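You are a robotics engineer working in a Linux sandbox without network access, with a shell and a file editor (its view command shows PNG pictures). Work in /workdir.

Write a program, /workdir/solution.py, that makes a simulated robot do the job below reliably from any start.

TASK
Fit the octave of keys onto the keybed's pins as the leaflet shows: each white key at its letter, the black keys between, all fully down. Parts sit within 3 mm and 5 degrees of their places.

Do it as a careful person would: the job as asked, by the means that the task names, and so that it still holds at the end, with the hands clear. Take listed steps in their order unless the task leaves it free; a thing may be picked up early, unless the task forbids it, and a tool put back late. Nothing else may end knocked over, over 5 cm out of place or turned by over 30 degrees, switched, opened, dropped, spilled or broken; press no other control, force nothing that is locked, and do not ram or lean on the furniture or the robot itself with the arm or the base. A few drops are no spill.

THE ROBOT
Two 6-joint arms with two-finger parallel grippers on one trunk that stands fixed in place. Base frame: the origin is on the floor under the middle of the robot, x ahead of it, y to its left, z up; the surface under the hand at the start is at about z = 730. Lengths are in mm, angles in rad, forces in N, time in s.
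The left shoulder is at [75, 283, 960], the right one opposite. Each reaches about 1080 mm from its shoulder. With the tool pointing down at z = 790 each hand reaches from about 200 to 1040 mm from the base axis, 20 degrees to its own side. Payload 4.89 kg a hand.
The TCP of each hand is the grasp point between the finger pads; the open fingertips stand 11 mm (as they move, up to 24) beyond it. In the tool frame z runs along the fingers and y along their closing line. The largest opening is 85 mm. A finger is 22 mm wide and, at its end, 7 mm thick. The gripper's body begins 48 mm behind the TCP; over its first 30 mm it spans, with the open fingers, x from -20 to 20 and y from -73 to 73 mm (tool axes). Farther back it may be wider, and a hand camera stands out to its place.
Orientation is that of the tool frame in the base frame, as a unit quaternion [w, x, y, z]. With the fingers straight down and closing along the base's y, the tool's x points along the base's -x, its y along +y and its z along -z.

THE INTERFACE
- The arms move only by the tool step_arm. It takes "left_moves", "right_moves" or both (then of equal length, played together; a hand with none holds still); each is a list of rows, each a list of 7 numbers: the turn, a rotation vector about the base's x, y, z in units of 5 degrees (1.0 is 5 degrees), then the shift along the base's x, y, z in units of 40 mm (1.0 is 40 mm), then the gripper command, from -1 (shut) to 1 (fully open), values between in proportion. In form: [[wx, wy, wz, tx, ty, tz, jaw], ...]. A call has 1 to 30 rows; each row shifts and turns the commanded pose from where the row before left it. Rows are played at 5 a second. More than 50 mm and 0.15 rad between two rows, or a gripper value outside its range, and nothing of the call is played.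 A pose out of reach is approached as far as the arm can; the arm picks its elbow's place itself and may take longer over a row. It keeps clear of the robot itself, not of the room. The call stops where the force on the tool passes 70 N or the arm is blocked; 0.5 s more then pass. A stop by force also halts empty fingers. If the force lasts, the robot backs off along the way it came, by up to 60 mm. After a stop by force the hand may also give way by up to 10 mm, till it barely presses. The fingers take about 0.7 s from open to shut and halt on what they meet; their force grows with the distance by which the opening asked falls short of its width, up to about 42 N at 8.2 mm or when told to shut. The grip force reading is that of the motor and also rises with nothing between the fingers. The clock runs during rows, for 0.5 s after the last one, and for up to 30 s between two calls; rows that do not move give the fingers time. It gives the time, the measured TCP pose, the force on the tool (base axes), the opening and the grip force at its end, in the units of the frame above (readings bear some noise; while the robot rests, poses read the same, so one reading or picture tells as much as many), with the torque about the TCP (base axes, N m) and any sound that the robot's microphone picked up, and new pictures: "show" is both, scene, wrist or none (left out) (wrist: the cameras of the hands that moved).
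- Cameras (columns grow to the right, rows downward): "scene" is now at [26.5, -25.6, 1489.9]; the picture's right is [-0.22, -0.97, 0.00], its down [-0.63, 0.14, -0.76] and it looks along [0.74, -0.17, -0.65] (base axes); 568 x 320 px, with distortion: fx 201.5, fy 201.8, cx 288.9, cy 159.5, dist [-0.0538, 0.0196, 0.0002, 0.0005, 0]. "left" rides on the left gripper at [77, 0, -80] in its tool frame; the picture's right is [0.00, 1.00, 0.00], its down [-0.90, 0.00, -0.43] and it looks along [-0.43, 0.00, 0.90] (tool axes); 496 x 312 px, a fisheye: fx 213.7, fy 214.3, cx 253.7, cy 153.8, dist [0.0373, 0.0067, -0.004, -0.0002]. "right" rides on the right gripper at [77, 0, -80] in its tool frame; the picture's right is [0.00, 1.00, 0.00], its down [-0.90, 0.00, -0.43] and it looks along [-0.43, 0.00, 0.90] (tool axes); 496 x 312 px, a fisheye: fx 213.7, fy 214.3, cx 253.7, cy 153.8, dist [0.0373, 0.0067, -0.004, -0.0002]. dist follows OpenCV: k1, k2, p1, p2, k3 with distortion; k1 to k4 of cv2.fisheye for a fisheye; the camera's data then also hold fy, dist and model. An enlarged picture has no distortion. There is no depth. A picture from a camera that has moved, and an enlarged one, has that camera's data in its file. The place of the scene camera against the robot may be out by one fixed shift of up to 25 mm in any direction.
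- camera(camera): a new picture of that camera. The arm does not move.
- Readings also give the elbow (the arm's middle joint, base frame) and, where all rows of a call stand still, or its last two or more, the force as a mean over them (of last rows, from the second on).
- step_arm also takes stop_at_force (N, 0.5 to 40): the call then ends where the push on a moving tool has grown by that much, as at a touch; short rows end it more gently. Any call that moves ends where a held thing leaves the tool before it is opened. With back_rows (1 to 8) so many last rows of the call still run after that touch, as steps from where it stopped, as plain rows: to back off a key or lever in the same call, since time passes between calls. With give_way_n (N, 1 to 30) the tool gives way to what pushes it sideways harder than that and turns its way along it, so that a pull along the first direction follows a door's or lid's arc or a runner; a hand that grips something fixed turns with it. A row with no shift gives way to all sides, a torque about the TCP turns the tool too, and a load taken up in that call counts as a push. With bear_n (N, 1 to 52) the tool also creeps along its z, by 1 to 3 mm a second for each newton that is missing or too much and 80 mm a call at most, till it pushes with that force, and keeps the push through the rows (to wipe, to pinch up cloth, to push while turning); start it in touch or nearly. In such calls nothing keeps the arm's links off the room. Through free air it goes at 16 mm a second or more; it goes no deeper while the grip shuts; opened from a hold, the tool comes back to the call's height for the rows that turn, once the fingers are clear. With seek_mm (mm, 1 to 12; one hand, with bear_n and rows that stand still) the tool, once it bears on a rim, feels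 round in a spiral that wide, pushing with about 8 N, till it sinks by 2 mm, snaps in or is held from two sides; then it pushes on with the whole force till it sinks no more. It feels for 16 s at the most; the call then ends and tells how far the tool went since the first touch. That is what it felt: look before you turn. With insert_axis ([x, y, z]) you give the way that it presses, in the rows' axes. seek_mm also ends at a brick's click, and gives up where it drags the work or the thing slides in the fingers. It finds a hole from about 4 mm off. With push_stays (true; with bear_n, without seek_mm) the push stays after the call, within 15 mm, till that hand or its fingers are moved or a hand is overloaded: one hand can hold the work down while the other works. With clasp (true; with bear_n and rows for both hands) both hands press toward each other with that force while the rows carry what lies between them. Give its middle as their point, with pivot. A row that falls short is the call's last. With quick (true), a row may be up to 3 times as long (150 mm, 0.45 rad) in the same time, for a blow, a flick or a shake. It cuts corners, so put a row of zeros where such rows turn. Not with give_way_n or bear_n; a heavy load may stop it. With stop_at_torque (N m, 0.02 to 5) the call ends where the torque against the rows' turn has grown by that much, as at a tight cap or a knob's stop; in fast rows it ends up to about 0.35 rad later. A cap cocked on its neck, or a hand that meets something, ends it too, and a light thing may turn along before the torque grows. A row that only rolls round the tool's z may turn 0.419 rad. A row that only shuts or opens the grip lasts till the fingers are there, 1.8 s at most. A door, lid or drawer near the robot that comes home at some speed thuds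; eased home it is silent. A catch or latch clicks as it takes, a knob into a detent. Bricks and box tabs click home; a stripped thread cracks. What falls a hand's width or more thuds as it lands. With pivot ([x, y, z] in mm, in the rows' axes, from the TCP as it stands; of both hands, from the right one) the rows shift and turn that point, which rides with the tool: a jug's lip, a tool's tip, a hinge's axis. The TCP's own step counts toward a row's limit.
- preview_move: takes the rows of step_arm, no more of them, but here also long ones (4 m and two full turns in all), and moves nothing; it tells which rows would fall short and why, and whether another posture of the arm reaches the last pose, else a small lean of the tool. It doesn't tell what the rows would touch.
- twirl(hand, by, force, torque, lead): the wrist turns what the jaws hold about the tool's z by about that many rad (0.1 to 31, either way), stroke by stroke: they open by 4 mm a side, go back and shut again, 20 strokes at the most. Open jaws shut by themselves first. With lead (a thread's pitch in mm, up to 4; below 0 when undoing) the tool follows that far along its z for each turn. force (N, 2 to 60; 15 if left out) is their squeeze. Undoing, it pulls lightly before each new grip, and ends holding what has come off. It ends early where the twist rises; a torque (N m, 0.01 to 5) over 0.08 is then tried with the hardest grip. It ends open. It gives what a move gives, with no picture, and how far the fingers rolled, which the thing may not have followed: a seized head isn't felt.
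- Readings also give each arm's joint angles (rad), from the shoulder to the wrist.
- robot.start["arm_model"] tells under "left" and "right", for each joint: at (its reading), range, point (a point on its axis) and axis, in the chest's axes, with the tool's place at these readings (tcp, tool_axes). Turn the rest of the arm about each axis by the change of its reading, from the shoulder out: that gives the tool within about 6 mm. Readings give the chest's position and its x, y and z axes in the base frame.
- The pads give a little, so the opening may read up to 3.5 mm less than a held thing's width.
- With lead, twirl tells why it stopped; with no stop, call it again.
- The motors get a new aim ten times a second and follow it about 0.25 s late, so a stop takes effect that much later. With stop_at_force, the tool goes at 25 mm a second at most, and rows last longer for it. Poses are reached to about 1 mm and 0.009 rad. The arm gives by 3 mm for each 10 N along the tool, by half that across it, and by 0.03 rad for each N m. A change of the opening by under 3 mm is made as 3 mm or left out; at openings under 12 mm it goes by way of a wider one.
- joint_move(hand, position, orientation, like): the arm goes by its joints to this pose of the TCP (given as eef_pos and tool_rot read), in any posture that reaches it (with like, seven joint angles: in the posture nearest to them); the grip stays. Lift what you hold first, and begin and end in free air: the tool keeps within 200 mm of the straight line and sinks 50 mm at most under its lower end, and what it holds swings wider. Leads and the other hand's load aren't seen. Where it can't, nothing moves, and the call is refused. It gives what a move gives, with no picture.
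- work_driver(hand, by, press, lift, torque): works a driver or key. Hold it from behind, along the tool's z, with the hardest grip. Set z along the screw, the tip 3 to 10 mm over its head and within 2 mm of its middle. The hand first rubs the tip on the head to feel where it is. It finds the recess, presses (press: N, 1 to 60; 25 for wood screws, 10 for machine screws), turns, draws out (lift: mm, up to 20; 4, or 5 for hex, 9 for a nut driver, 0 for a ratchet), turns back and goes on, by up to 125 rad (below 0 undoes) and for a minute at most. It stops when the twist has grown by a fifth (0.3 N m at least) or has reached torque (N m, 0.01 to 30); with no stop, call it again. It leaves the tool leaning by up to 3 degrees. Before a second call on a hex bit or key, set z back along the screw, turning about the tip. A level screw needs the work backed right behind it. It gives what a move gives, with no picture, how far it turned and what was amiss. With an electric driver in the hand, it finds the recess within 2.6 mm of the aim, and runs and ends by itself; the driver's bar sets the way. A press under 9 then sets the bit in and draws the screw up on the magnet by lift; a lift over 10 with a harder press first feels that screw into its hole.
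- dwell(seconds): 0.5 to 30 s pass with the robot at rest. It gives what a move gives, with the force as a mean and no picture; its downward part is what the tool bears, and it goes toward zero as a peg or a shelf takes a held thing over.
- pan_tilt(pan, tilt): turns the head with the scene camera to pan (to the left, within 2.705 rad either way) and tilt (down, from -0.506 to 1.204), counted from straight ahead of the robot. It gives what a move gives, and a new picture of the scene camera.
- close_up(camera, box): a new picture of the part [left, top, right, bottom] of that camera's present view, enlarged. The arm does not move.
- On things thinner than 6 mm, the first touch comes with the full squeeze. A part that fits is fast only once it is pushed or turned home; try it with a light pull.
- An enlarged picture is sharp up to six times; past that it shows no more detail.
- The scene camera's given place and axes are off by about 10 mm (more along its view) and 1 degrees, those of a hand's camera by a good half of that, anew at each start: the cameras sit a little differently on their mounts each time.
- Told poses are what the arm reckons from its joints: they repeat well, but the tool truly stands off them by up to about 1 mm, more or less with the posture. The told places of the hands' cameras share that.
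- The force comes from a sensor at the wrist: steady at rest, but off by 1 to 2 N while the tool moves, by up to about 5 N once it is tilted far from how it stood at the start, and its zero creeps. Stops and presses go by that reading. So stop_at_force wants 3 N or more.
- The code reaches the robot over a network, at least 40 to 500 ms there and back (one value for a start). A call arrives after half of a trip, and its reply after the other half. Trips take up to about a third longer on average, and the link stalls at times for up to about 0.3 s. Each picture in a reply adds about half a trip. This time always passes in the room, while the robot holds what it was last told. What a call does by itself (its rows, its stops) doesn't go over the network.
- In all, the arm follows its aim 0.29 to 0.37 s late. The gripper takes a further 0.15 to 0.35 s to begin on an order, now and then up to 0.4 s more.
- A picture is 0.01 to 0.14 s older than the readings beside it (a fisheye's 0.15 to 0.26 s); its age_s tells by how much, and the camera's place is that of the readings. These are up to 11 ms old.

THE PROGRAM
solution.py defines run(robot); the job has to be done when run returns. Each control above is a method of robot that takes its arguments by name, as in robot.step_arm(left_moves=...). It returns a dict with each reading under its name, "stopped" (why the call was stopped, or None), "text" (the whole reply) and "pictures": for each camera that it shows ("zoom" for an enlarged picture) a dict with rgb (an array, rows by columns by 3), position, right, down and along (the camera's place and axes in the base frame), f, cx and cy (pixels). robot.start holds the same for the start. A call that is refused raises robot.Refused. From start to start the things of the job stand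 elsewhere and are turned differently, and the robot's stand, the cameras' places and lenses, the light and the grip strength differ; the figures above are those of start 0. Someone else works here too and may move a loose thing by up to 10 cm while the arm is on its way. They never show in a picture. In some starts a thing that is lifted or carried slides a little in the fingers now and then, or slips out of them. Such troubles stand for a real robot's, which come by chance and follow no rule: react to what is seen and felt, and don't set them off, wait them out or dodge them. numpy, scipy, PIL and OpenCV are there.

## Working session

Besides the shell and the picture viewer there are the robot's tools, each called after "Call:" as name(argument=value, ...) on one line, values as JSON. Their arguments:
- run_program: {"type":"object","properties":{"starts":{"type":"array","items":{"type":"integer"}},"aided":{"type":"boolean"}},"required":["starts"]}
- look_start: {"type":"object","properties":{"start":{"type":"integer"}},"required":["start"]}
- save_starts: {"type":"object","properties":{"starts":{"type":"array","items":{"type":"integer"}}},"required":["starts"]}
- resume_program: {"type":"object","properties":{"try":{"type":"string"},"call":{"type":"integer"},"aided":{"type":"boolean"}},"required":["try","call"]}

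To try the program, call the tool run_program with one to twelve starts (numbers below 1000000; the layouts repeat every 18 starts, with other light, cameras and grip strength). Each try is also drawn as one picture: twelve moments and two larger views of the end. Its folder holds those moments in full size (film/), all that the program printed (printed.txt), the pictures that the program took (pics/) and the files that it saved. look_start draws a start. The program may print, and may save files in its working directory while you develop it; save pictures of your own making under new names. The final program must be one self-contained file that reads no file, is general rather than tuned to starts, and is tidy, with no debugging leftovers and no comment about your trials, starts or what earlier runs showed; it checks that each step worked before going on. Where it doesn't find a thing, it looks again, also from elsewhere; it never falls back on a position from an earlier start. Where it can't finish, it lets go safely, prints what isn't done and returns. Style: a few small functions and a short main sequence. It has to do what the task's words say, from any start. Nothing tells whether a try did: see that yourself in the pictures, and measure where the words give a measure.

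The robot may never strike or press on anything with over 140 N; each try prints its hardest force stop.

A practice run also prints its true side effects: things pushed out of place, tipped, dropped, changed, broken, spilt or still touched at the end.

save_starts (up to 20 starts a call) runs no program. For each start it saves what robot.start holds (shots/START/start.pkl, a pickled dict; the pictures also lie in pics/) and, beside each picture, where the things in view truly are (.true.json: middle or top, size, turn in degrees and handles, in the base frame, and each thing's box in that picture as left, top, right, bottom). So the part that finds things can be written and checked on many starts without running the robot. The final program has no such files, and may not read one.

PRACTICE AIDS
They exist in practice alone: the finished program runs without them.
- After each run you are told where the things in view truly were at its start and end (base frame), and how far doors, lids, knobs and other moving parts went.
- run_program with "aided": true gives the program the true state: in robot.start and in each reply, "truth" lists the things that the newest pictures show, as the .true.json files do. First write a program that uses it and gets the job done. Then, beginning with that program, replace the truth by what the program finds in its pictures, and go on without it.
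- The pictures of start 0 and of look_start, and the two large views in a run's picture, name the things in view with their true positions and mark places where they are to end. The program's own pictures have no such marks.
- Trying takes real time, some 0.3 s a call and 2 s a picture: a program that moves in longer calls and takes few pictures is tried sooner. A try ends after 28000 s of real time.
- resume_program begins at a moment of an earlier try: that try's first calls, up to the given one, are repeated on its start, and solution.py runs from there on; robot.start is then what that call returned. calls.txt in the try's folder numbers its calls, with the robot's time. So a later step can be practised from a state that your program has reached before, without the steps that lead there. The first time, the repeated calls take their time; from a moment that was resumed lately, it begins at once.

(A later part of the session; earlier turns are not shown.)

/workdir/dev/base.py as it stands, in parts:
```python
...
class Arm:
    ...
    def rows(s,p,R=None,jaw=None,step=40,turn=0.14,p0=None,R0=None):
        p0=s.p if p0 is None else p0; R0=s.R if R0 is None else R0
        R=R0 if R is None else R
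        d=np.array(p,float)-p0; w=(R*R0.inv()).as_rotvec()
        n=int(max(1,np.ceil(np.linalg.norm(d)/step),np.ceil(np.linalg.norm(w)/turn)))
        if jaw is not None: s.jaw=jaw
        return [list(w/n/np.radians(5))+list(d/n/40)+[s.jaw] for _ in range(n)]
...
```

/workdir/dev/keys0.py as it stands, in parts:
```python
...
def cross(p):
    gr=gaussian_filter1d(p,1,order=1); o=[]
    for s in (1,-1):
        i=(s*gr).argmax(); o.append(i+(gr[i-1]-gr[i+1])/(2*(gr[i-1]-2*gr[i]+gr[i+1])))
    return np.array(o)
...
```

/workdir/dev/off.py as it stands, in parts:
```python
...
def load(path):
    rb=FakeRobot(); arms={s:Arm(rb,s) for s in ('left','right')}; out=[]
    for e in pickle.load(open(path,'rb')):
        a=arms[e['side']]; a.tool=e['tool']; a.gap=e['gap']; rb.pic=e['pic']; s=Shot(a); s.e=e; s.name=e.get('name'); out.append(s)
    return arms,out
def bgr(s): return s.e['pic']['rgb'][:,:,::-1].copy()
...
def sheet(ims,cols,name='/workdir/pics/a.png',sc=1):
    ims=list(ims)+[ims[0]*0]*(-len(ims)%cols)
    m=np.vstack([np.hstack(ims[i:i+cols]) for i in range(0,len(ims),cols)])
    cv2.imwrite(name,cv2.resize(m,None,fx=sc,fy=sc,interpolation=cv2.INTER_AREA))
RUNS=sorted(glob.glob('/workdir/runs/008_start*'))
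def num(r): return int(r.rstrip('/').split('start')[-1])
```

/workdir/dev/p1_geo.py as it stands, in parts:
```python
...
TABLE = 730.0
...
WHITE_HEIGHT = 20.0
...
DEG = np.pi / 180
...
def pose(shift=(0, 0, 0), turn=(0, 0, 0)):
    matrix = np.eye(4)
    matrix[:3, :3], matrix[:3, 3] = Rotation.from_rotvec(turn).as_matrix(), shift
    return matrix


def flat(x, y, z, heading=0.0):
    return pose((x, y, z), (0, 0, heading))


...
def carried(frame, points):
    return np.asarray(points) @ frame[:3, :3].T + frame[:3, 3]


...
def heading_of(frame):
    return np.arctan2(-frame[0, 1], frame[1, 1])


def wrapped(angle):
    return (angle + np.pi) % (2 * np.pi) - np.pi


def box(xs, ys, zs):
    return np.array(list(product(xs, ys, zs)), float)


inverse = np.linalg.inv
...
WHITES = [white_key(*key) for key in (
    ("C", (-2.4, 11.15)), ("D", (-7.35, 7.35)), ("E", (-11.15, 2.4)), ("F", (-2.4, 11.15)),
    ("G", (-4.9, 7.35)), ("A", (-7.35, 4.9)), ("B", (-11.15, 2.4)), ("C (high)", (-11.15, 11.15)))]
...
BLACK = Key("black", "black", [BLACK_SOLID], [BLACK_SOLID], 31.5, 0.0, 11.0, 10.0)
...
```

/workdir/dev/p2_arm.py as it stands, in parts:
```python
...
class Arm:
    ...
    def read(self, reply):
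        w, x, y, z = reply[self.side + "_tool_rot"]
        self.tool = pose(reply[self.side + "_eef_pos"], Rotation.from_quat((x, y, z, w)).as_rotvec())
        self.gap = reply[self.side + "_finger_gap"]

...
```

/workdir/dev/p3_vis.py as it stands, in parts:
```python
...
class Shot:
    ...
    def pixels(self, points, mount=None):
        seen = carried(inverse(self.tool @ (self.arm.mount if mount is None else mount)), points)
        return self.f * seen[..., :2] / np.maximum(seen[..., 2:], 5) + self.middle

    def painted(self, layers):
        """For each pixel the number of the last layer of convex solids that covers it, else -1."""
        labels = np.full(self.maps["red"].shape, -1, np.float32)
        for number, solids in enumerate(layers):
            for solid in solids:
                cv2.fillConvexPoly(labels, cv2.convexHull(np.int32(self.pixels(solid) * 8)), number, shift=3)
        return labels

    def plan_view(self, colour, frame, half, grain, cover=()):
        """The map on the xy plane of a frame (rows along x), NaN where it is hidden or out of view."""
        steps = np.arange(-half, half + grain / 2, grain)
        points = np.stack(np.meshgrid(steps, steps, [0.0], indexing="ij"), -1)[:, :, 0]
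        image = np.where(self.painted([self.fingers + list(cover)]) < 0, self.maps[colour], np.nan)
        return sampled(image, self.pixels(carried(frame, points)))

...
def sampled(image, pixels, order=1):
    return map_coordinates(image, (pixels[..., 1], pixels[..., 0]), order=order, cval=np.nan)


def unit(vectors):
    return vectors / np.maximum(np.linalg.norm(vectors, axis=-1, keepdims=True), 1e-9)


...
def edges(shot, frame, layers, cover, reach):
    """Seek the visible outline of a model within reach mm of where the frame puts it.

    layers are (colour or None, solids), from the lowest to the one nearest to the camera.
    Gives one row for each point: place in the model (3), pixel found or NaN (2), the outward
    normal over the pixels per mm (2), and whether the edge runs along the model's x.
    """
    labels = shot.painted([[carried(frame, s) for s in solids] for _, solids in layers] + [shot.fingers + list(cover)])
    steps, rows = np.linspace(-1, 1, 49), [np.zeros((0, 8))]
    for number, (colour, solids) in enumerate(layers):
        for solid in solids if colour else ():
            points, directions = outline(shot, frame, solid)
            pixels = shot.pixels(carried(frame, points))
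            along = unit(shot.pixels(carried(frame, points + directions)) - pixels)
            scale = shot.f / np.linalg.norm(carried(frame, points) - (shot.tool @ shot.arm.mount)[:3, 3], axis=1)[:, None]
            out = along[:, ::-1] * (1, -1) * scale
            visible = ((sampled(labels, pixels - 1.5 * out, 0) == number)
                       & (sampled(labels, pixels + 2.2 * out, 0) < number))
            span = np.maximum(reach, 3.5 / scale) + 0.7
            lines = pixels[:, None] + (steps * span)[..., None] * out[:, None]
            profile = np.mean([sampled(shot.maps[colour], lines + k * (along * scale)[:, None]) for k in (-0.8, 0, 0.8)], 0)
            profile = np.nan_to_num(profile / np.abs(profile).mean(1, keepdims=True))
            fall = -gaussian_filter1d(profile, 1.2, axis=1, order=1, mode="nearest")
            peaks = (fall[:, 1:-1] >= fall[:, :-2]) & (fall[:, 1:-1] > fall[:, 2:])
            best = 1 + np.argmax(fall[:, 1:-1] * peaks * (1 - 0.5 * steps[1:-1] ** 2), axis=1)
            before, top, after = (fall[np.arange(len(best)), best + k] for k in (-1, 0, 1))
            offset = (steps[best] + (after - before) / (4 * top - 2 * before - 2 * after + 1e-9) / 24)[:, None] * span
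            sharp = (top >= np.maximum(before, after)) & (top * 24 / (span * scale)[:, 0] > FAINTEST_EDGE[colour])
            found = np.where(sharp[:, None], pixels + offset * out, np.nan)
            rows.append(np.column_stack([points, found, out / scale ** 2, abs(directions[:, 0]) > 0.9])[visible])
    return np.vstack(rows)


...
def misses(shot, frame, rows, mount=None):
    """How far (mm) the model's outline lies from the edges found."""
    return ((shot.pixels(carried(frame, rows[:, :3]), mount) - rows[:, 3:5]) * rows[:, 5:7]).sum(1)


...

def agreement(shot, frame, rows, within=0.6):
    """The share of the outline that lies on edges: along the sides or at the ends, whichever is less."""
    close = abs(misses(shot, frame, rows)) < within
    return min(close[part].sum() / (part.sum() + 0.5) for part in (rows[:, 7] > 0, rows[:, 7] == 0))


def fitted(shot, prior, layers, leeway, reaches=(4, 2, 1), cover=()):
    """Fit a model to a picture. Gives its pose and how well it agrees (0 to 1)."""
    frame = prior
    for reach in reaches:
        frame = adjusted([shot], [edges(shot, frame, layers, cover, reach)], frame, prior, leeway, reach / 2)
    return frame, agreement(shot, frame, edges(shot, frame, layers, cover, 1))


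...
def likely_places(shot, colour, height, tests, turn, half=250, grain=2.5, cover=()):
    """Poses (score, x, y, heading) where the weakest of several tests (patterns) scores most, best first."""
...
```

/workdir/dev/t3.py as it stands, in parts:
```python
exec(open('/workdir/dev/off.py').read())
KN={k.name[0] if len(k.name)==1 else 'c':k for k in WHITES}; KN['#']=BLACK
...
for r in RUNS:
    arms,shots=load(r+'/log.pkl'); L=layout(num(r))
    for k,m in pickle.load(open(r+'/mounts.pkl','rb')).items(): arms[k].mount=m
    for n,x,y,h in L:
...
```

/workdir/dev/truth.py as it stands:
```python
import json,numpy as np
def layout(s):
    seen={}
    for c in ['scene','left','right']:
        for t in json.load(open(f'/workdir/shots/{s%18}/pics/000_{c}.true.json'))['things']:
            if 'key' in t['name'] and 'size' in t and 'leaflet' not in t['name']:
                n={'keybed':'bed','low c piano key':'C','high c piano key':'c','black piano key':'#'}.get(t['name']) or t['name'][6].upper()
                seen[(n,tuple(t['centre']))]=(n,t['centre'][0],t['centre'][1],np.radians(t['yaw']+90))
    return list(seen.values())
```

```bash
cd /workdir; cp pics/a.png pics/letters.png; cat > dev/t4.py <<'EOF'
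exec(open('/workdir/dev/off.py').read())
KN={k.name[0] if len(k.name)==1 else 'c':k for k in WHITES}; KN['#']=BLACK
def crop(s,f,k,rows,size=300):
    px=s.pixels(carried(f,np.vstack(k.solids))); c=(px.min(0)+px.max(0))/2; w=np.ptp(px,axis=0).max()+24; z=size/w
    M=np.array([[z,0,size/2-z*c[0]],[0,z,size/2-z*c[1]]]); im=cv2.warpAffine(bgr(s),M,(size,size),flags=cv2.INTER_CUBIC)
    if k.colour=='black': im=np.uint8(255*(im/255.)**.6)
    for p,q,m in zip(s.pixels(carried(f,rows[:,:3])),rows[:,3:5],misses(s,f,rows)):
        cv2.circle(im,tuple(np.int32((M@(*p,1))*8)),10,(0,255,0) if abs(m)<.6 else (0,0,255) if np.isnan(m) else (0,200,255),-1,cv2.LINE_AA,3)
    return im
ims=[]
for r in RUNS:
    arms,shots=load(r+'/log.pkl'); L=layout(num(r))
    for k,m in pickle.load(open(r+'/mounts.pkl','rb')).items(): arms[k].mount=m
    got={'white':0,'black':0}
    for n,x,y,h in L:
        if n=='bed': continue
        k=KN[n]
        for s in shots:
            if s.name!='survey': continue
            f0=flat(x,y,TABLE,h); px=s.pixels(carried(f0,np.vstack(k.solids)))
            if px.min()<3 or px.max()>492: continue
            lay=[(k.colour,k.faces)]
            f,q=fitted(s,f0,lay,(5,5,.5,.1,.1,3))
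            if 0.1<q<.6 and got[k.colour]<1: got[k.colour]+=1; ims.append(crop(s,f,k,edges(s,f,lay,(),1)))
sheet(ims,5)
EOF
python3 dev/t4.py
```

```text
(no output)
```

View /workdir/pics/a.png

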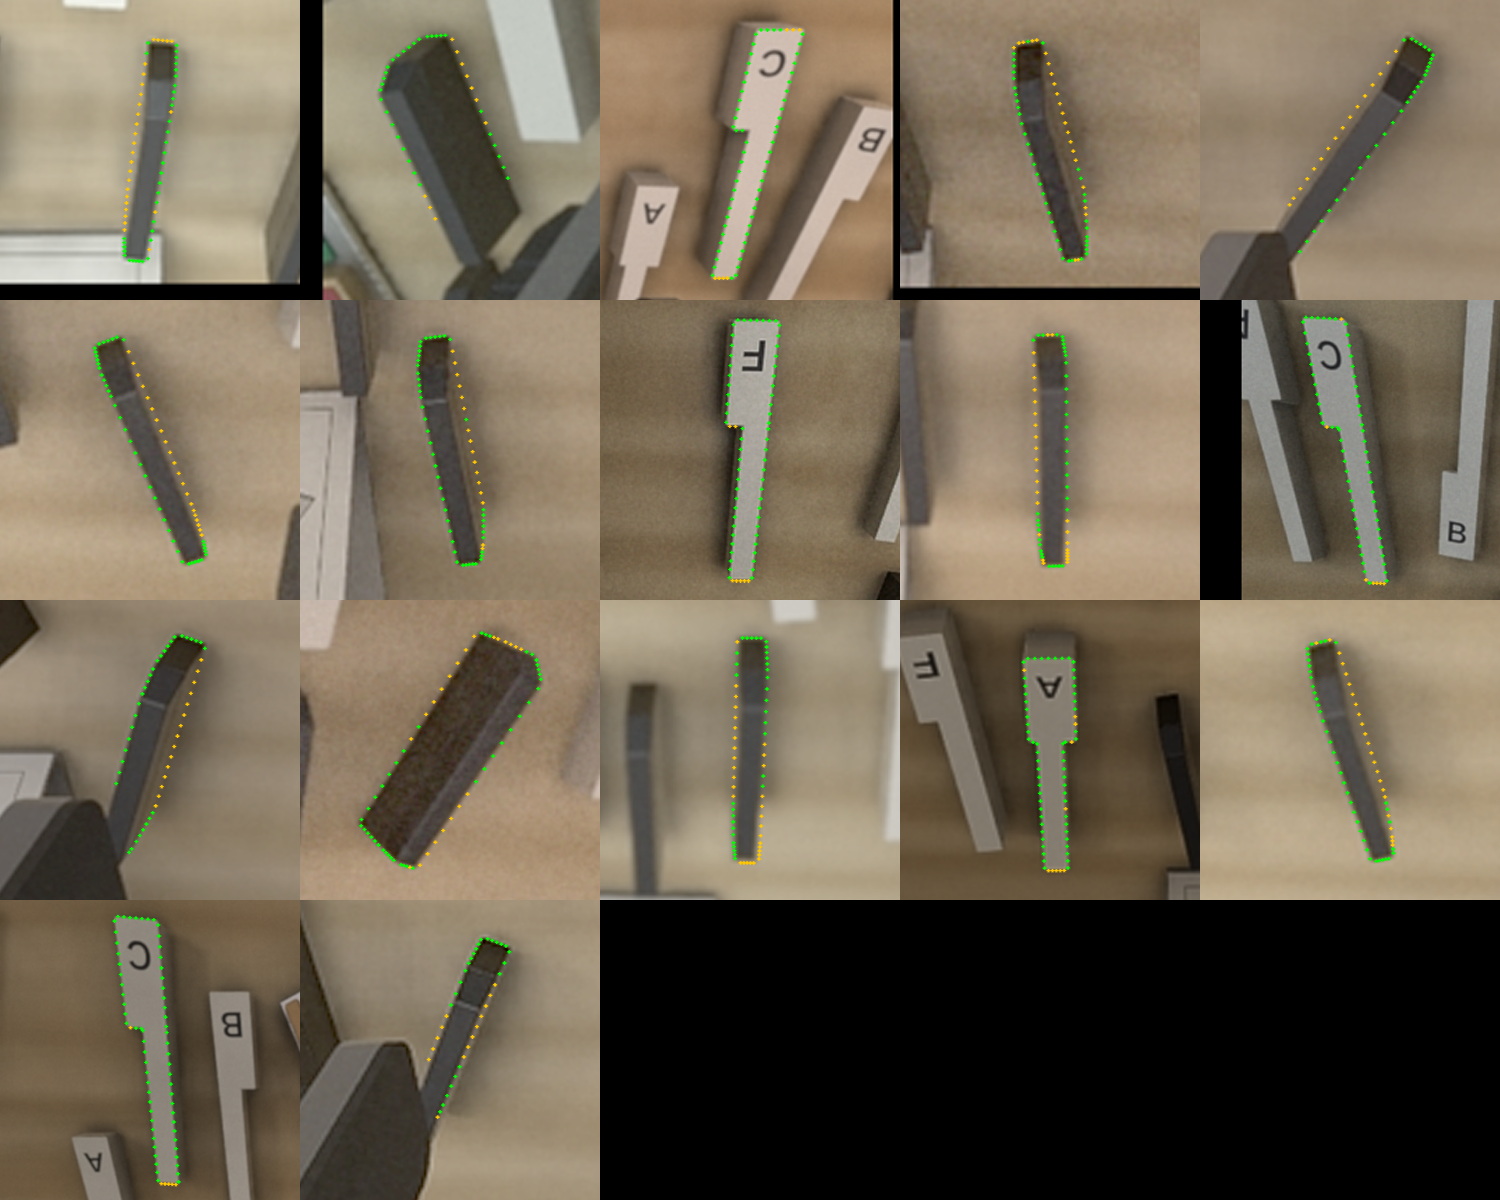

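View /workdir/pics/letters.png

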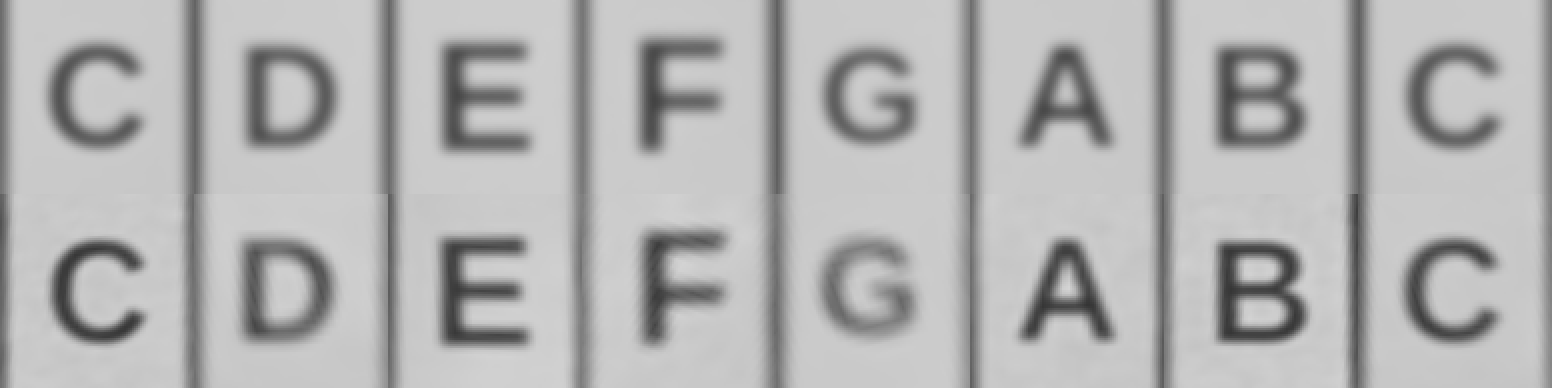

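```bash
cd /workdir; cat > dev/t5.py <<'EOF'
import pickle,cv2,numpy as np
np.set_printoptions(precision=2,suppress=True,linewidth=200)
acc=pickle.load(open('/workdir/dev/letters.pkl','rb'))
def glyph(letter,font,th,w,blur):
    im=cv2.putText(np.zeros((200,200),np.uint8),letter,(30,160),font,5,255,th)
    x,y,a,b=cv2.boundingRect(im)
    im=cv2.resize(np.float32(im[y:y+b,x:x+a]),(w,26),interpolation=cv2.INTER_AREA)
    return -cv2.GaussianBlur(np.pad(im,4),(0,0),blur)
for font,th,w,blur in [(0,22,23,1.2),(0,22,22,1.2),(0,18,22,1.2),(2,16,23,1.2),(0,26,23,1.2)]:
    G={l:glyph(l,font,th,w,blur) for l in 'CDEFGAB'}
    print(font,th,w,blur)
    for n,vs in acc.items():
        S=np.array([[cv2.matchTemplate(cv2.resize(np.float32(v),None,fx=.5,fy=.5,interpolation=cv2.INTER_AREA),G[l],cv2.TM_CCOEFF_NORMED).max() for l in G] for v in vs])
        i=list(G).index(n.upper()); o=np.delete(S,i,1)
        print('  ',n,len(vs),S.mean(0),'min own %.2f'%S[:,i].min(),'min margin %.2f'%(S[:,i]-o.max(1)).min())
EOF
python3 dev/t5.py
```

```text
0 22 23 1.2
   C 39 [0.96 0.78 0.73 0.57 0.86 0.34 0.71] min own 0.93 min margin 0.09
   D 48 [0.83 0.98 0.59 0.52 0.82 0.43 0.83] min own 0.96 min margin 0.13
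   E 43 [0.56 0.6  0.93 0.8  0.56 0.46 0.76] min own 0.91 min margin 0.09
   F 35 [0.55 0.57 0.7  0.86 0.59 0.51 0.61] min own 0.83 min margin 0.15
   G 40 [0.86 0.81 0.58 0.52 0.93 0.44 0.77] min own 0.90 min margin 0.06
   A 43 [0.36 0.38 0.44 0.55 0.48 0.94 0.55] min own 0.92 min margin 0.35
   B 31 [0.75 0.82 0.75 0.67 0.78 0.54 0.95] min own 0.93 min margin 0.10
   c 49 [0.95 0.79 0.74 0.57 0.85 0.35 0.71] min own 0.93 min margin 0.09
0 22 22 1.2
   C 39 [0.94 0.77 0.74 0.57 0.84 0.35 0.7 ] min own 0.91 min margin 0.09
   D 48 [0.83 0.98 0.59 0.52 0.81 0.39 0.83] min own 0.96 min margin 0.13
   E 43 [0.55 0.6  0.92 0.8  0.56 0.46 0.76] min own 0.90 min margin 0.09
   F 35 [0.56 0.58 0.69 0.86 0.59 0.51 0.61] min own 0.83 min margin 0.15
   G 40 [0.86 0.81 0.57 0.51 0.92 0.41 0.76] min own 0.89 min margin 0.05
   A 43 [0.38 0.41 0.43 0.55 0.5  0.93 0.57] min own 0.90 min margin 0.34
   B 31 [0.74 0.83 0.75 0.67 0.77 0.51 0.96] min own 0.94 min margin 0.10
   c 49 [0.94 0.77 0.74 0.57 0.84 0.35 0.7 ] min own 0.92 min margin 0.09
0 18 22 1.2
   C 39 [0.96 0.77 0.7  0.56 0.87 0.34 0.69] min own 0.94 min margin 0.09
   D 48 [0.8  0.97 0.57 0.52 0.8  0.38 0.8 ] min own 0.93 min margin 0.14
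   E 43 [0.58 0.6  0.94 0.81 0.56 0.45 0.77] min own 0.91 min margin 0.09
   F 35 [0.51 0.54 0.71 0.87 0.56 0.5  0.61] min own 0.84 min margin 0.14
   G 40 [0.84 0.77 0.52 0.51 0.91 0.41 0.72] min own 0.86 min margin 0.07
   A 43 [0.34 0.35 0.41 0.53 0.45 0.94 0.53] min own 0.92 min margin 0.36
   B 31 [0.74 0.82 0.73 0.67 0.77 0.51 0.95] min own 0.92 min margin 0.10
   c 49 [0.96 0.77 0.7  0.57 0.86 0.34 0.69] min own 0.93 min margin 0.09
2 16 23 1.2
   C 39 [0.97 0.78 0.74 0.58 0.87 0.36 0.71] min own 0.94 min margin 0.09
   D 48 [0.81 0.98 0.59 0.52 0.83 0.4  0.84] min own 0.96 min margin 0.12
   E 43 [0.59 0.61 0.91 0.8  0.59 0.52 0.75] min own 0.89 min margin 0.08
   F 35 [0.56 0.57 0.72 0.88 0.58 0.54 0.64] min own 0.85 min margin 0.15
   G 40 [0.85 0.81 0.58 0.51 0.94 0.44 0.78] min own 0.90 min margin 0.08
   A 43 [0.36 0.39 0.44 0.53 0.48 0.95 0.56] min own 0.92 min margin 0.37
   B 31 [0.74 0.83 0.73 0.65 0.79 0.55 0.95] min own 0.92 min margin 0.10
   c 49 [0.96 0.78 0.75 0.59 0.86 0.36 0.71] min own 0.95 min margin 0.09
0 26 23 1.2
   C 39 [0.92 0.76 0.75 0.56 0.82 0.35 0.71] min own 0.89 min margin 0.09
   D 48 [0.83 0.97 0.6  0.51 0.82 0.43 0.84] min own 0.94 min margin 0.12
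   E 43 [0.53 0.59 0.89 0.78 0.55 0.47 0.73] min own 0.87 min margin 0.08
   F 35 [0.6  0.6  0.68 0.84 0.61 0.52 0.61] min own 0.81 min margin 0.15
   G 40 [0.87 0.83 0.61 0.52 0.93 0.45 0.79] min own 0.89 min margin 0.05
   A 43 [0.4  0.44 0.47 0.56 0.53 0.93 0.59] min own 0.90 min margin 0.33
   B 31 [0.74 0.83 0.76 0.66 0.77 0.53 0.95] min own 0.92 min margin 0.10
   c 49 [0.92 0.76 0.76 0.57 0.82 0.36 0.71] min own 0.89 min margin 0.09
```

```bash
cd /workdir; cat > dev/p4_find.py <<'EOF'


# ---------------------------------------------------------------- finding things

ON_TABLE = (6, 6, 1, 0.1, 0.1, 4)   # leeways of a fit: x, y, z in mm, turns about them in degrees


def patch(xs, ys):
    return box(xs, ys, (0,))


def bar_tests(length, beyond):
    """Patterns that tell a bar from the table at its sides and past its two ends."""
    cuts = np.linspace(-length / 2, length / 2, 4)
    tests = [[(1, patch(xs, (-4, 4))), (-0.5, patch(xs, (18, 23))), (-0.5, patch(xs, (-18, -23)))] for xs in zip(cuts, cuts[1:])]
    return tests + [[(1, patch((end * (length / 2 - 6), end * length / 2), (-4, 4))),
                     (-1, patch((end * beyond, end * (beyond + 6)), (-4, 4)))] for end in (-1, 1)]


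def glyph(letter):
    """A letter as it is printed on the keys, dark on light, at 0.5 mm a pixel."""
    image = cv2.putText(np.zeros((200, 200), np.uint8), letter, (30, 160), cv2.FONT_HERSHEY_DUPLEX, 5, 255, 16)
    left, top, width, height = cv2.boundingRect(image)
    image = cv2.resize(np.float32(image[top:top + height, left:left + width]), (23, 26), interpolation=cv2.INTER_AREA)
    return -cv2.GaussianBlur(np.pad(image, 4), (0, 0), 1.2)


def read_letter(shot, frame):
    """The letter on the head of a white key near that pose: (match, letter, better pose)."""
    view = shot.plan_view("white", frame @ pose((-54, 0, WHITE_HEIGHT)), 17, 0.5)[::-1, ::-1]
    readings = [(0.0, "", frame)]
    for letter in "CDEFGAB" if np.isfinite(view).mean() > 0.7 else "":
        match = cv2.matchTemplate(np.float32(np.nan_to_num(view)), glyph(letter), cv2.TM_CCOEFF_NORMED)
        shift = (np.array(match.shape) - 1) / 2 - np.unravel_index(match.argmax(), match.shape)
        readings.append((match.max(), letter, frame @ pose((*shift / 2, 0))))
    return max(readings, key=lambda reading: reading[0])


def identified(shot, colour, frame):
    """The key of that colour that stands near the pose, either way round: (agreement, key, pose)."""
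    guesses = [(BLACK, frame), (BLACK, frame @ flat(0, 0, 0, np.pi))]
    if colour == "white":
        match, letter, frame = max((read_letter(shot, way) for _, way in guesses), key=lambda reading: reading[0])
        guesses = [(key, frame) for key in WHITES if key.name[0] == letter and match > 0.78]
    fits = [(0.0, None, frame)]
    for key, guess in guesses:
        place, agrees = fitted(shot, guess, [(colour, key.faces)], ON_TABLE, (6, 3, 2, 1))
        fits.append((agrees, key, place))
    return max(fits, key=lambda fit: fit[0])


def keys_in(shot):
    """The keys that stand on the table in a picture: (agreement, key, pose)."""
    searches = (("white", WHITE_HEIGHT, bar_tests(136, 73)), ("black", 16, bar_tests(80, 56)))
    fits = [identified(shot, colour, flat(x, y, TABLE, heading)) for colour, height, tests in searches
            for score, x, y, heading in likely_places(shot, colour, TABLE + height, tests, 180)[:10] if score > 0.1]
    return [fit for fit in fits if fit[0] > 0.4]
EOF
sed -i 's/def agreement(shot, frame, rows, within=0.6):/def agreement(shot, frame, rows, within=0.9):/' dev/p3_vis.py
cat > dev/t6.py <<'EOF'
exec(open('/workdir/dev/off.py').read())
nm=lambda k:'#' if k is BLACK else k.name if len(k.name)==1 else 'c'
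out={}
for r in RUNS[int(sys.argv[1])::2]:
    arms,shots=load(r+'/log.pkl'); L=[l for l in layout(num(r)) if l[0]!='bed']
    for k,m in pickle.load(open(r+'/mounts.pkl','rb')).items(): arms[k].mount=m
    hits={i:[] for i in range(len(L))}; false=[]; t=time.time()
    for j,s in enumerate([s for s in shots if s.name=='survey']):
        for q,k,f in keys_in(s):
            d=[np.hypot(l[1]-f[0,3],l[2]-f[1,3]) for l in L]; i=int(np.argmin(d)); dh=wrapped(heading_of(f)-L[i][3])/DEG
            if d[i]<6 and nm(k)==L[i][0] and abs(dh)<6: hits[i].append((j,q))
            else: false.append('%d:%s q%.2f (%.0f,%.0f) near %s d%.0f dh%.0f'%(j,nm(k),q,f[0,3],f[1,3],L[i][0],d[i],dh))
    print(num(r),len(L),'%.0fs'%(time.time()-t),' '.join(L[i][0]+':'+''.join('%x'%j for j,q in h)+'/%.0f'%(100*max([q for j,q in h]+[0])) for i,h in hits.items()))
    for f in false: print('      ',f)
EOF
export OMP_NUM_THREADS=1; (python3 dev/t6.py 0 > /tmp/o0 2>&1 & python3 dev/t6.py 1 > /tmp/o1 2>&1; wait); cat /tmp/o0 /tmp/o1
```

```text
19 13 13s C:6789/97 D:12345/97 E:0123/97 F:89ab/97 G:2345/97 A:78b/97 B:6789/97 c:0123/97 #:03/98 #:034/98 #:0346/83 #:68a/98 #:69a/98
       1:# q0.49 (740,122) near E d111 dh95
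       3:# q0.46 (808,235) near E d25 dh-180
       6:# q0.44 (1043,-72) near # d147 dh97
       7:# q0.43 (763,-109) near B d23 dh180
       8:# q0.44 (764,-109) near B d23 dh173
       9:# q0.57 (871,15) near # d147 dh-76
       9:# q0.76 (866,-173) near # d4 dh-180
       10:# q0.54 (815,-288) near F d25 dh-180
       11:# q0.49 (758,-470) near F d184 dh70
21 13 14s C:78b/97 D:01235/97 E:01237/97 F:8b/97 G:2345/97 A:89ab/97 B:6789b/97 c:01235/97 #:034/98 #:034/98 #:06/83 #:069/98 #:69a/98
       3:# q0.54 (926,225) near # d1 dh179
       3:# q0.44 (829,149) near E d93 dh92
       6:# q0.43 (940,-58) near # d21 dh-178
       9:# q0.59 (831,37) near # d129 dh98
24 13 15s C:678b/97 D:12345/97 E:0123/97 F:9ab/97 G:345/97 A:689b/97 B:1679/97 c:01234/97 #:034/98 #:01236/98 #:0234/98 #:069/98 #:69a/98
       4:# q0.44 (935,562) near G d198 dh-87
       7:# q0.43 (738,106) near E d75 dh-170
26 13 15s C:6789/97 D:02345/97 E:0123/97 F:89ab/97 G:2345/97 A:689ab/97 B:6789/97 c:023/97 #:04/97 #:034/97 #:03/98 #:69a/86 #:69a/98
       1:# q0.43 (849,125) near E d107 dh90
       3:# q0.68 (959,337) near # d9 dh-180
       4:# q0.44 (803,693) near G d300 dh-173
       6:# q0.42 (929,207) near # d11 dh179
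       7:# q0.41 (852,75) near E d155 dh-88
       9:# q0.62 (1051,-144) near # d109 dh-166
30 13 15s C:6789b/97 D:012345/97 E:0123/97 F:9ab/97 G:2345/97 A:689ab/97 B:6789/97 c:0123/97 #:0234/98 #:0134/98 #:013/98 #:6789/98 #:9/86
       2:# q0.79 (894,319) near # d1 dh-180
       3:# q0.62 (855,234) near # d93 dh89
       5:# q0.41 (717,782) near G d302 dh99
       9:# q0.49 (844,104) near # d97 dh78
34 13 16s C:6789b/97 D:125/97 E:127/97 F:9a/97 G:25/97 A:69a/97 B:6789/97 c:125/97 #:0234/98 #:034/98 #:01123/98 #:0679a/98 #:69a/98
       9:# q0.41 (844,14) near # d122 dh-75
20 13 14s C:178/97 D:234/97 E:12/97 F:89ab/97 G:25/97 A:689a/97 B:78/97 c:0235/97 #:01235/98 #:034/97 #:0346/83 #:689a/98 #:6a/98
       6:# q0.46 (921,18) near # d137 dh-79
       9:# q0.55 (930,-183) near # d1 dh180
       9:# q0.43 (814,-7) near B d126 dh102
       9:# q0.58 (1033,-154) near # d109 dh9
       10:# q0.53 (730,-481) near F d226 dh-95
22 13 14s C:6789/97 D:234/97 E:12/97 F:89ab/97 G:25/97 A:78b/97 B:178/97 c:0123/97 #:3/92 #:04/98 #:01346/98 #:069/98 #:9a/97
       1:# q0.49 (758,304) near c d30 dh1
       2:# q0.51 (898,234) near # d2 dh-180
       3:# q0.55 (938,285) near # d4 dh-180
       3:# q0.59 (842,116) near # d130 dh-92
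       7:# q0.79 (900,-81) near # d0 dh180
       9:# q0.54 (831,2) near # d108 dh-88
25 13 16s C:789/97 D:234/97 E:01237/97 F:89ab/97 G:2345/97 A:89ab/97 B:6789/97 c:0123/97 #:/0 #:0/98 #:036/98 #:069/98 #:69a/98
       0:# q0.46 (762,160) near E d68 dh-91
       1:# q0.46 (904,232) near # d8 dh-178
       1:# q0.49 (756,28) near B d128 dh96
       1:# q0.46 (755,141) near E d87 dh89
       3:# q0.57 (1005,309) near # d1 dh-180
       3:# q0.77 (922,275) near # d1 dh180
       7:# q0.49 (871,26) near # d83 dh12
       7:# q0.46 (757,25) near B d124 dh96
       7:# q0.48 (811,251) near c d31 dh-1
       9:# q0.44 (872,30) near # d86 dh-163
29 13 15s C:689/97 D:1235/97 E:01237/97 F:9ab/97 G:25/97 A:789ab/97 B:6789/97 c:12/97 #:3/98 #:0234/98 #:036/98 #:6789/98 #:9a/98
       6:# q0.95 (926,-127) near # d2 dh-180
       6:# q0.52 (847,115) near # d138 dh178
       7:# q0.41 (726,136) near E d102 dh-9
31 13 15s C:6789b/97 D:0234/97 E:01237/97 F:89ab/97 G:2345/97 A:789ab/97 B:6789/97 c:125/97 #:04/98 #:0/98 #:0346/98 #:6789/98 #:9/71
       0:# q0.52 (890,140) near # d111 dh98
       2:# q0.46 (869,322) near # d26 dh-0
       3:# q0.83 (902,321) near # d7 dh-180
       3:# q0.51 (918,279) near # d1 dh180
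       6:# q0.51 (1027,-53) near # d127 dh87
       6:# q0.49 (789,17) near B d106 dh97
       11:# q0.44 (766,-435) near F d183 dh-23
35 13 16s C:678b/97 D:02345/97 E:0123/97 F:8b/97 G:2345/97 A:689ab/97 B:6789/97 c:023/97 #:34/98 #:3/54 #:03/98 #:679a/98 #:6789/98
       3:# q0.44 (795,227) near E d102 dh22
       4:# q0.44 (966,337) near # d10 dh-179
       4:# q0.48 (935,661) near G d202 dh-89
       7:# q0.45 (780,217) near E d107 dh21
       8:# q0.51 (898,5) near # d2 dh180
       9:# q0.51 (1026,-82) near # d121 dh88
       10:# q0.48 (724,-183) near F d26 dh1
```

```bash
cd /workdir; python3 - <<'EOF'
s=open('dev/p3_vis.py').read()
s=s.replace('''            scale = shot.f / np.linalg.norm(carried(frame, points) - (shot.tool @ shot.arm.mount)[:3, 3], axis=1)[:, None]
''','''            rays = points - (inverse(frame) @ shot.tool @ shot.arm.mount)[:3, 3]
            scale = shot.f / np.linalg.norm(rays, axis=1)[:, None]
''')
s=s.replace('''                       & (sampled(labels, pixels + 2.2 * out, 0) < number))
''','''                       & (sampled(labels, pixels + 2.2 * out, 0) < number))
            grazing = abs(unit(np.cross(directions, rays))[:, 2])   # a glossy side mirrors the table at a low angle
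            visible &= (points[:, 2] > 0.1) | (grazing < 0.02) | (grazing > 0.27)
''')
open('dev/p3_vis.py','w').write(s)
EOF
cat > dev/t7.py <<'EOF'
exec(open('/workdir/dev/off.py').read())
def shows(s,key,f):
    px=s.pixels(carried(f,np.vstack(key.solids)))
    return (sampled(s.painted([s.fingers]),px,0)<0).all()
for r in RUNS[int(sys.argv[1])::2]:
    arms,shots=load(r+'/log.pkl'); L=[l for l in layout(num(r)) if l[0]=='#']
    for k,m in pickle.load(open(r+'/mounts.pkl','rb')).items(): arms[k].mount=m
    S=[s for s in shots if s.name=='survey']; C=[]
    for q,k,f in sorted([c for s in S for c in keys_in(s) if c[1] is BLACK],key=lambda c:-c[0]):
        if all(np.linalg.norm((f-g)[:2,3])>8 for _,g in C): C.append((q,f))
    print(num(r)); got=set()
    for q,f in C:
        d=[np.hypot(l[1]-f[0,3],l[2]-f[1,3]) for l in L]; i=int(np.argmin(d)); dh=wrapped(heading_of(f)-L[i][3])/DEG
        ways=[f,f@flat(0,0,0,np.pi)][::1 if abs(dh)<90 else -1]
        Q=[np.array([fitted(s,w,[('black',BLACK.faces)],ON_TABLE,(4,2,1))[1] for s in S if shows(s,BLACK,f)]) for w in ways]
        ok=d[i]<8
        if ok: got.add(i)
        if (ok and (Q[0].mean()<.8 or Q[0].mean()-Q[1].mean()<.2)) or (not ok and len(Q[0]) and max(Q[0].mean(),Q[1].mean())>.3): print('   ','TRUE ' if ok else 'false','%.2f d%.0f'%(q,d[i]),f[:2,3],Q[0],Q[1])
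    print('   found',len(got))
EOF
export OMP_NUM_THREADS=1; (python3 -W ignore dev/t7.py 0 > /tmp/o0 2>&1 & python3 -W ignore dev/t7.py 1 > /tmp/o1 2>&1; wait); cat /tmp/o0 /tmp/o1
```

```text
19
    TRUE  0.83 d1 [929.07 215.87] [0.83 0.95 0.8  0.83] [0.62 0.62 0.71 0.68]
    false 0.49 d212 [739.66 121.81] [0.4  0.49 0.25 0.54] [0.46 0.52 0.22 0.36]
    false 0.44 d147 [1043.19  -71.6 ] [0.29] [0.44]
   found 5
21
    TRUE  0.83 d1 [926.71 225.21] [0.83 0.95 0.68 0.83 0.65] [0.55 0.58 0.62 0.74 0.4 ]
    false 0.52 d124 [828.99  28.27] [0.31 0.37 0.28] [0.52 0.31 0.25]
    false 0.43 d21 [940.23 -58.53] [0.28 0.34 0.   0.18 0.28] [0.37 0.43 0.37 0.15 0.28]
    false 0.42 d126 [827.82 148.93] [0.34 0.37 0.25] [0.52 0.4  0.37]
   found 5
24
    TRUE  0.98 d1 [ 922.2  -191.38] [0.65 0.98 0.98] [0.65 0.83 0.58]
    false 0.51 d183 [939.18 517.71] [0.51] [0.22]
    false 0.44 d227 [935.03 561.67] [0.35] [0.44]
   found 5
26
    TRUE  0.98 d1 [ 951.5 -185.9] [0.8] [0.65]
    TRUE  0.97 d5 [954.63 335.78] [0.79] [0.58]
    TRUE  0.97 d4 [934.46 281.99] [0.71 0.95] [0.77 0.71]
    TRUE  0.86 d1 [ 932.47 -104.45] [0.86 0.68 0.77 0.83] [0.62 0.68 0.8  0.55]
    false 0.58 d107 [1049.35 -144.  ] [0.58] [0.62]
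    false 0.44 d114 [1044.4   -82.42] [0.44 0.36] [0.25 0.51]
    false 0.42 d11 [928.79 206.57] [0.48 0.72 0.86] [0.22 0.06 0.62]
   found 5
30
    TRUE  0.97 d1 [968.42 -65.77] [0.97] [0.83]
   found 5
34
   found 5
20
    TRUE  0.98 d2 [ 930.56 -183.63] [0.62 0.92] [0.65 0.8 ]
    TRUE  0.97 d2 [925.13 269.67] [0.65 0.89] [0.65 0.77]
    TRUE  0.83 d1 [921.6  225.69] [0.83 0.84 0.76 0.83] [0.71 0.71 0.62 0.58]
    false 0.62 d109 [1033.32 -153.82] [0.55] [0.58]
    false 0.52 d141 [814.75   1.16] [0.28 0.55 0.18] [0.39 0.37 0.46]
    false 0.46 d137 [921.14  18.44] [0.15 0.46 0.31 0.31] [0.25 0.25 0.15 0.29]
   found 5
22
    TRUE  0.98 d0 [934.47 286.16] [0.89 0.86] [0.71 0.68]
    TRUE  0.97 d2 [ 939.69 -177.06] [0.77 0.86] [0.74 0.62]
    false 0.58 d108 [831.28   2.32] [0.15 0.34 0.43] [0.15 0.28 0.31]
    false 0.41 d145 [940.44 517.25] [0.25 0.29] [0.38 0.41]
   found 5
25
    TRUE  0.97 d1 [1004.65  308.51] [0.97] [0.8]
    false 0.49 d184 [755.52  28.28] [0.34 0.31 0.46 0.34 0.31] [0.55 0.49 0.43 0.46 0.31]
    false 0.49 d83 [870.94  25.75] [0.18 0.28 0.46 0.3 ] [0.31 0.28 0.31 0.22]
    false 0.46 d181 [754.84 141.34] [0.4  0.4  0.37 0.55 0.55] [0.55 0.43 0.43 0.26 0.28]
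    false 0.44 d193 [754.93  49.5 ] [0.44 0.22 0.45 0.15] [0.23 0.29 0.22 0.31]
    false 0.42 d103 [841.3   20.57] [0.22 0.4  0.34] [0.15 0.25 0.28]
   found 5
29
    false 0.62 d108 [821.23  24.64] [0.22 0.16 0.44 0.31 0.34] [0.29 0.23 0.65 0.34 0.25]
    false 0.58 d138 [847.34 114.93] [0.4  0.18 0.36 0.28] [0.55 0.22 0.55 0.37]
   found 5
31
    TRUE  0.98 d1 [917.8  280.19] [0.74 0.97 0.67] [0.68 0.71 0.46]
    TRUE  0.71 d1 [ 961.78 -161.23] [0.71] [0.68]
    false 0.65 d137 [788.88  17.96] [0.37 0.18 0.65 0.19] [0.55 0.21 0.49 0.19]
    false 0.52 d111 [889.57 139.88] [0.49 0.4  0.28 0.12] [0.49 0.37 0.31 0.22]
    false 0.51 d127 [1026.78  -52.83] [0.51] [0.34]
    false 0.49 d20 [875.44 321.64] [0.04 0.43 0.65 0.04] [0.25 0.49 0.62 0.07]
   found 5
35
    TRUE  0.92 d1 [950.5  386.86] [0.74 0.92] [0.77 0.74]
    false 0.51 d121 [1026.37  -81.56] [0.51] [0.34]
    false 0.48 d224 [935.03 661.38] [0.48] [0.35]
   found 5
```

```bash
cd /workdir; python3 - <<'EOF'
s=open('dev/p3_vis.py').read()
a=s.index('def agreement'); b=s.index('def fitted')
s=s[:a]+'''def agreement(shot, frame, rows):
    """The share of the outline that lies on edges, on that of the model's four sides where it is least."""
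    close = np.nan_to_num(1 / (1 + (misses(shot, frame, rows) / 1.5) ** 4))
    pixels = shot.pixels(carried(frame, rows[:, :3]))
    shares = [close.sum() / (len(close) + 1)]
    for way in ((1, 0, 0), (-1, 0, 0), (0, 1, 0), (0, -1, 0)):
        facing = ((shot.pixels(carried(frame, rows[:, :3] + way)) - pixels) * rows[:, 5:7]).sum(1).clip(0) ** 2
        shares.append((facing @ close + 1) / (facing.sum() + 1))
    return min(shares)


'''+s[b:]
s=s.replace("np.zeros((0, 8))","np.zeros((0, 7))").replace(", out / scale ** 2, abs(directions[:, 0]) > 0.9])",", out / scale ** 2])")
s=s.replace('''pixel found or NaN (2), the outward
    normal over the pixels per mm (2), and whether the edge runs along the model's x.''','''pixel found or NaN (2), and the
    outward normal divided by the pixels per mm (2).''')
open('dev/p3_vis.py','w').write(s)
EOF
sed -i 's/Q\[0\].mean()-Q\[1\].mean()<.2/Q[0].mean()-Q[1].mean()<.35/' dev/t7.py
export OMP_NUM_THREADS=1; (python3 -W ignore dev/t7.py 0 > /tmp/o0 2>&1 & python3 -W ignore dev/t7.py 1 > /tmp/o1 2>&1; wait); cat /tmp/o0 /tmp/o1
```

```text
19
    TRUE  0.73 d1 [930.69 216.3 ] [0.51 0.98 0.56 0.45] [0.36 0.31 0.33 0.4 ]
    false 0.46 d111 [852.48 135.29] [0.3  0.34 0.24 0.45] [0.46 0.46 0.18 0.11]
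    false 0.42 d157 [863.05  23.72] [0.18 0.33 0.21] [0.42 0.39 0.1 ]
   found 5
21
    TRUE  0.74 d3 [928.31 228.38] [0.54 0.98 0.6  0.41 0.72] [0.4  0.29 0.28 0.44 0.56]
    false 0.54 d377 [750.88 673.86] [0.21] [0.35]
    false 0.45 d342 [771.28 645.26] [0.37] [0.41]
    false 0.44 d390 [762.56 694.31] [0.19] [0.44]
    false 0.41 d354 [750.86 646.72] [0.32] [0.38]
   found 5
24
    false 0.56 d96 [830.54  90.23] [0.55 0.25 0.15 0.34] [0.57 0.44 0.2  0.27]
    false 0.49 d116 [842.17 -10.59] [0.3  0.43 0.27 0.28] [0.54 0.5  0.5  0.34]
    false 0.48 d146 [842.33  28.5 ] [0.42 0.28 0.39 0.2 ] [0.53 0.6  0.37 0.42]
    false 0.47 d227 [935.06 561.76] [0.46] [0.36]
    false 0.45 d130 [784.44  90.46] [0.43 0.25 0.21 0.32] [0.56 0.36 0.2  0.24]
    false 0.43 d347 [790.76 643.49] [0.39] [0.19]
   found 5
26
    TRUE  0.98 d1 [ 951.5 -185.9] [0.69] [0.43]
    TRUE  0.65 d1 [ 932.47 -104.45] [0.65 0.36 0.29 0.63] [0.5  0.28 0.57 0.4 ]
    false 0.45 d148 [853.62  21.6 ] [0.34 0.39 0.28] [0.41 0.17 0.08]
    false 0.43 d180 [ 811.36 -298.32] [0.06 0.33 0.32] [0.04 0.42 0.64]
    false 0.42 d125 [849.31 124.75] [0.18 0.57 0.27] [0.24 0.41 0.37]
   found 5
30
    false 0.42 d110 [845.23 219.86] [0.24 0.36 0.33] [0.09 0.31 0.21]
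    false 0.42 d357 [751.31 770.47] [0.35] [0.33]
    false 0.41 d325 [765.15 741.2 ] [0.35] [0.46]
   found 5
34
    false 0.51 d131 [928.93 121.79] [0.46 0.13 0.37 0.44] [0.52 0.14 0.43 0.15]
    false 0.48 d164 [824.02  63.57] [0.3  0.21 0.13] [0.48 0.27 0.22]
    false 0.41 d17 [884.2 -92.7] [0.37 0.97 0.21 0.16] [0.15 0.35 0.41 0.11]
   found 5
20
    TRUE  0.98 d2 [ 930.56 -183.63] [0.27 0.92] [0.31 0.66]
    TRUE  0.98 d2 [925.13 269.67] [0.66 0.9 ] [0.29 0.47]
    TRUE  0.71 d4 [919.13 223.85] [0.43 0.82 0.83 0.49] [0.46 0.32 0.37 0.31]
    false 0.50 d248 [ 920.   -432.05] [0.27 0.25] [0.47 0.24]
    false 0.44 d352 [ 754.23 -489.44] [0.44] [0.21]
    false 0.44 d145 [808.05   1.15] [0.05 0.31 0.15] [0.18 0.27 0.46]
    false 0.41 d340 [ 755.56 -475.89] [0.29 0.38] [0.33 0.41]
    false 0.41 d48 [ 976.21 -175.  ] [0.4] [0.41]
   found 5
22
    false 0.46 d247 [1047.27  591.98] [0.46] [0.38]
   found 5
25
    false 0.78 d181 [758.38  27.61] [0.11 0.21 0.15 0.3  0.39] [0.13 0.42 0.25 0.46 0.24]
    false 0.60 d188 [756.43  41.88] [0.58 0.22 0.12 0.29] [0.6  0.22 0.13 0.17]
    false 0.47 d113 [869.78 126.87] [0.34 0.44 0.32] [0.32 0.31 0.34]
    false 0.46 d36 [959.34 273.9 ] [0.36 0.46] [0.27 0.17]
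    false 0.43 d118 [868.62  66.79] [0.38 0.48 0.18] [0.35 0.44 0.27]
   found 5
29
    TRUE  0.98 d1 [919.26 232.17] [0.98 0.4  0.31 0.98 0.77] [0.34 0.41 0.29 0.36 0.52]
    false 0.61 d138 [847.34 114.93] [0.12 0.08 0.5  0.23] [0.37 0.13 0.6  0.2 ]
    false 0.56 d108 [821.23  24.64] [0.26 0.22 0.24 0.35 0.37] [0.31 0.27 0.54 0.39 0.37]
    false 0.53 d183 [726.74  30.35] [0.4  0.16 0.36 0.17] [0.39 0.2  0.53 0.1 ]
    false 0.46 d246 [1047.22  582.69] [0.45] [0.31]
    false 0.45 d226 [723.51  96.66] [0.35 0.14 0.49] [0.47 0.12 0.43]
    false 0.42 d405 [ 752.96 -494.49] [0.37] [0.2]
   found 5
31
    TRUE  0.98 d1 [917.8  280.19] [0.67 0.97 0.35] [0.35 0.29 0.26]
    false 0.52 d111 [889.57 139.88] [0.4  0.14 0.23 0.16] [0.52 0.15 0.37 0.29]
   found 5
35
    TRUE  0.85 d1 [950.5  386.86] [0.29 0.85] [0.34 0.44]
    false 0.53 d31 [880.91 -57.55] [0.36 0.31 0.26 0.16] [0.2  0.44 0.43 0.14]
   found 5
```

```bash
cd /workdir; cat >> dev/off.py <<'EOF'
KN={k.name[0] if len(k.name)==1 else 'c':k for k in WHITES}; KN['#']=BLACK
def crop(s,f,k,rows,size=300,txt=''):
    px=s.pixels(carried(f,np.vstack(k.solids))); c=(px.min(0)+px.max(0))/2; w=np.ptp(px,axis=0).max()+24; z=size/w
    M=np.array([[z,0,size/2-z*c[0]],[0,z,size/2-z*c[1]]]); im=cv2.warpAffine(bgr(s),M,(size,size),flags=cv2.INTER_CUBIC)
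    if k.colour=='black': im=np.uint8(255*(im/255.)**.6)
    for p,q,m in zip(s.pixels(carried(f,rows[:,:3])),rows[:,3:5],misses(s,f,rows)):
        cv2.circle(im,tuple(np.int32((M@(*p,1))*8)),10,(0,255,0) if abs(m)<.9 else (0,0,255) if np.isnan(m) else (0,200,255),-1,cv2.LINE_AA,3)
    cv2.putText(im,txt,(3,14),0,.45,(255,0,0),1)
    return im
def loadm(r):
    arms,shots=load(r+'/log.pkl')
    for k,m in pickle.load(open(r+'/mounts.pkl','rb')).items(): arms[k].mount=m
    return arms,shots
EOF
cat > dev/t8.py <<'EOF'
exec(open('/workdir/dev/off.py').read())
def shows(s,key,f):
    px=s.pixels(carried(f,np.vstack(key.solids)))
    return (sampled(s.painted([s.fingers]),px,0)<0).all()
ims=[]
for r in RUNS:
    arms,shots=loadm(r)
    for n,x,y,h in layout(num(r)):
        if n!='#': continue
        for s in shots:
            f0=flat(x,y,TABLE,h)
            if s.name!='survey' or not shows(s,BLACK,f0): continue
            lay=[('black',BLACK.faces)]
            f,q=fitted(s,f0,lay,ON_TABLE,(3,2,1))
            if q<.7: ims.append(crop(s,f,BLACK,edges(s,f,lay,(),1),txt='%d %.2f'%(num(r),q)))
print(len(ims));sheet(ims[:20],5)
EOF
python3 dev/t8.py
```

```text
26
```

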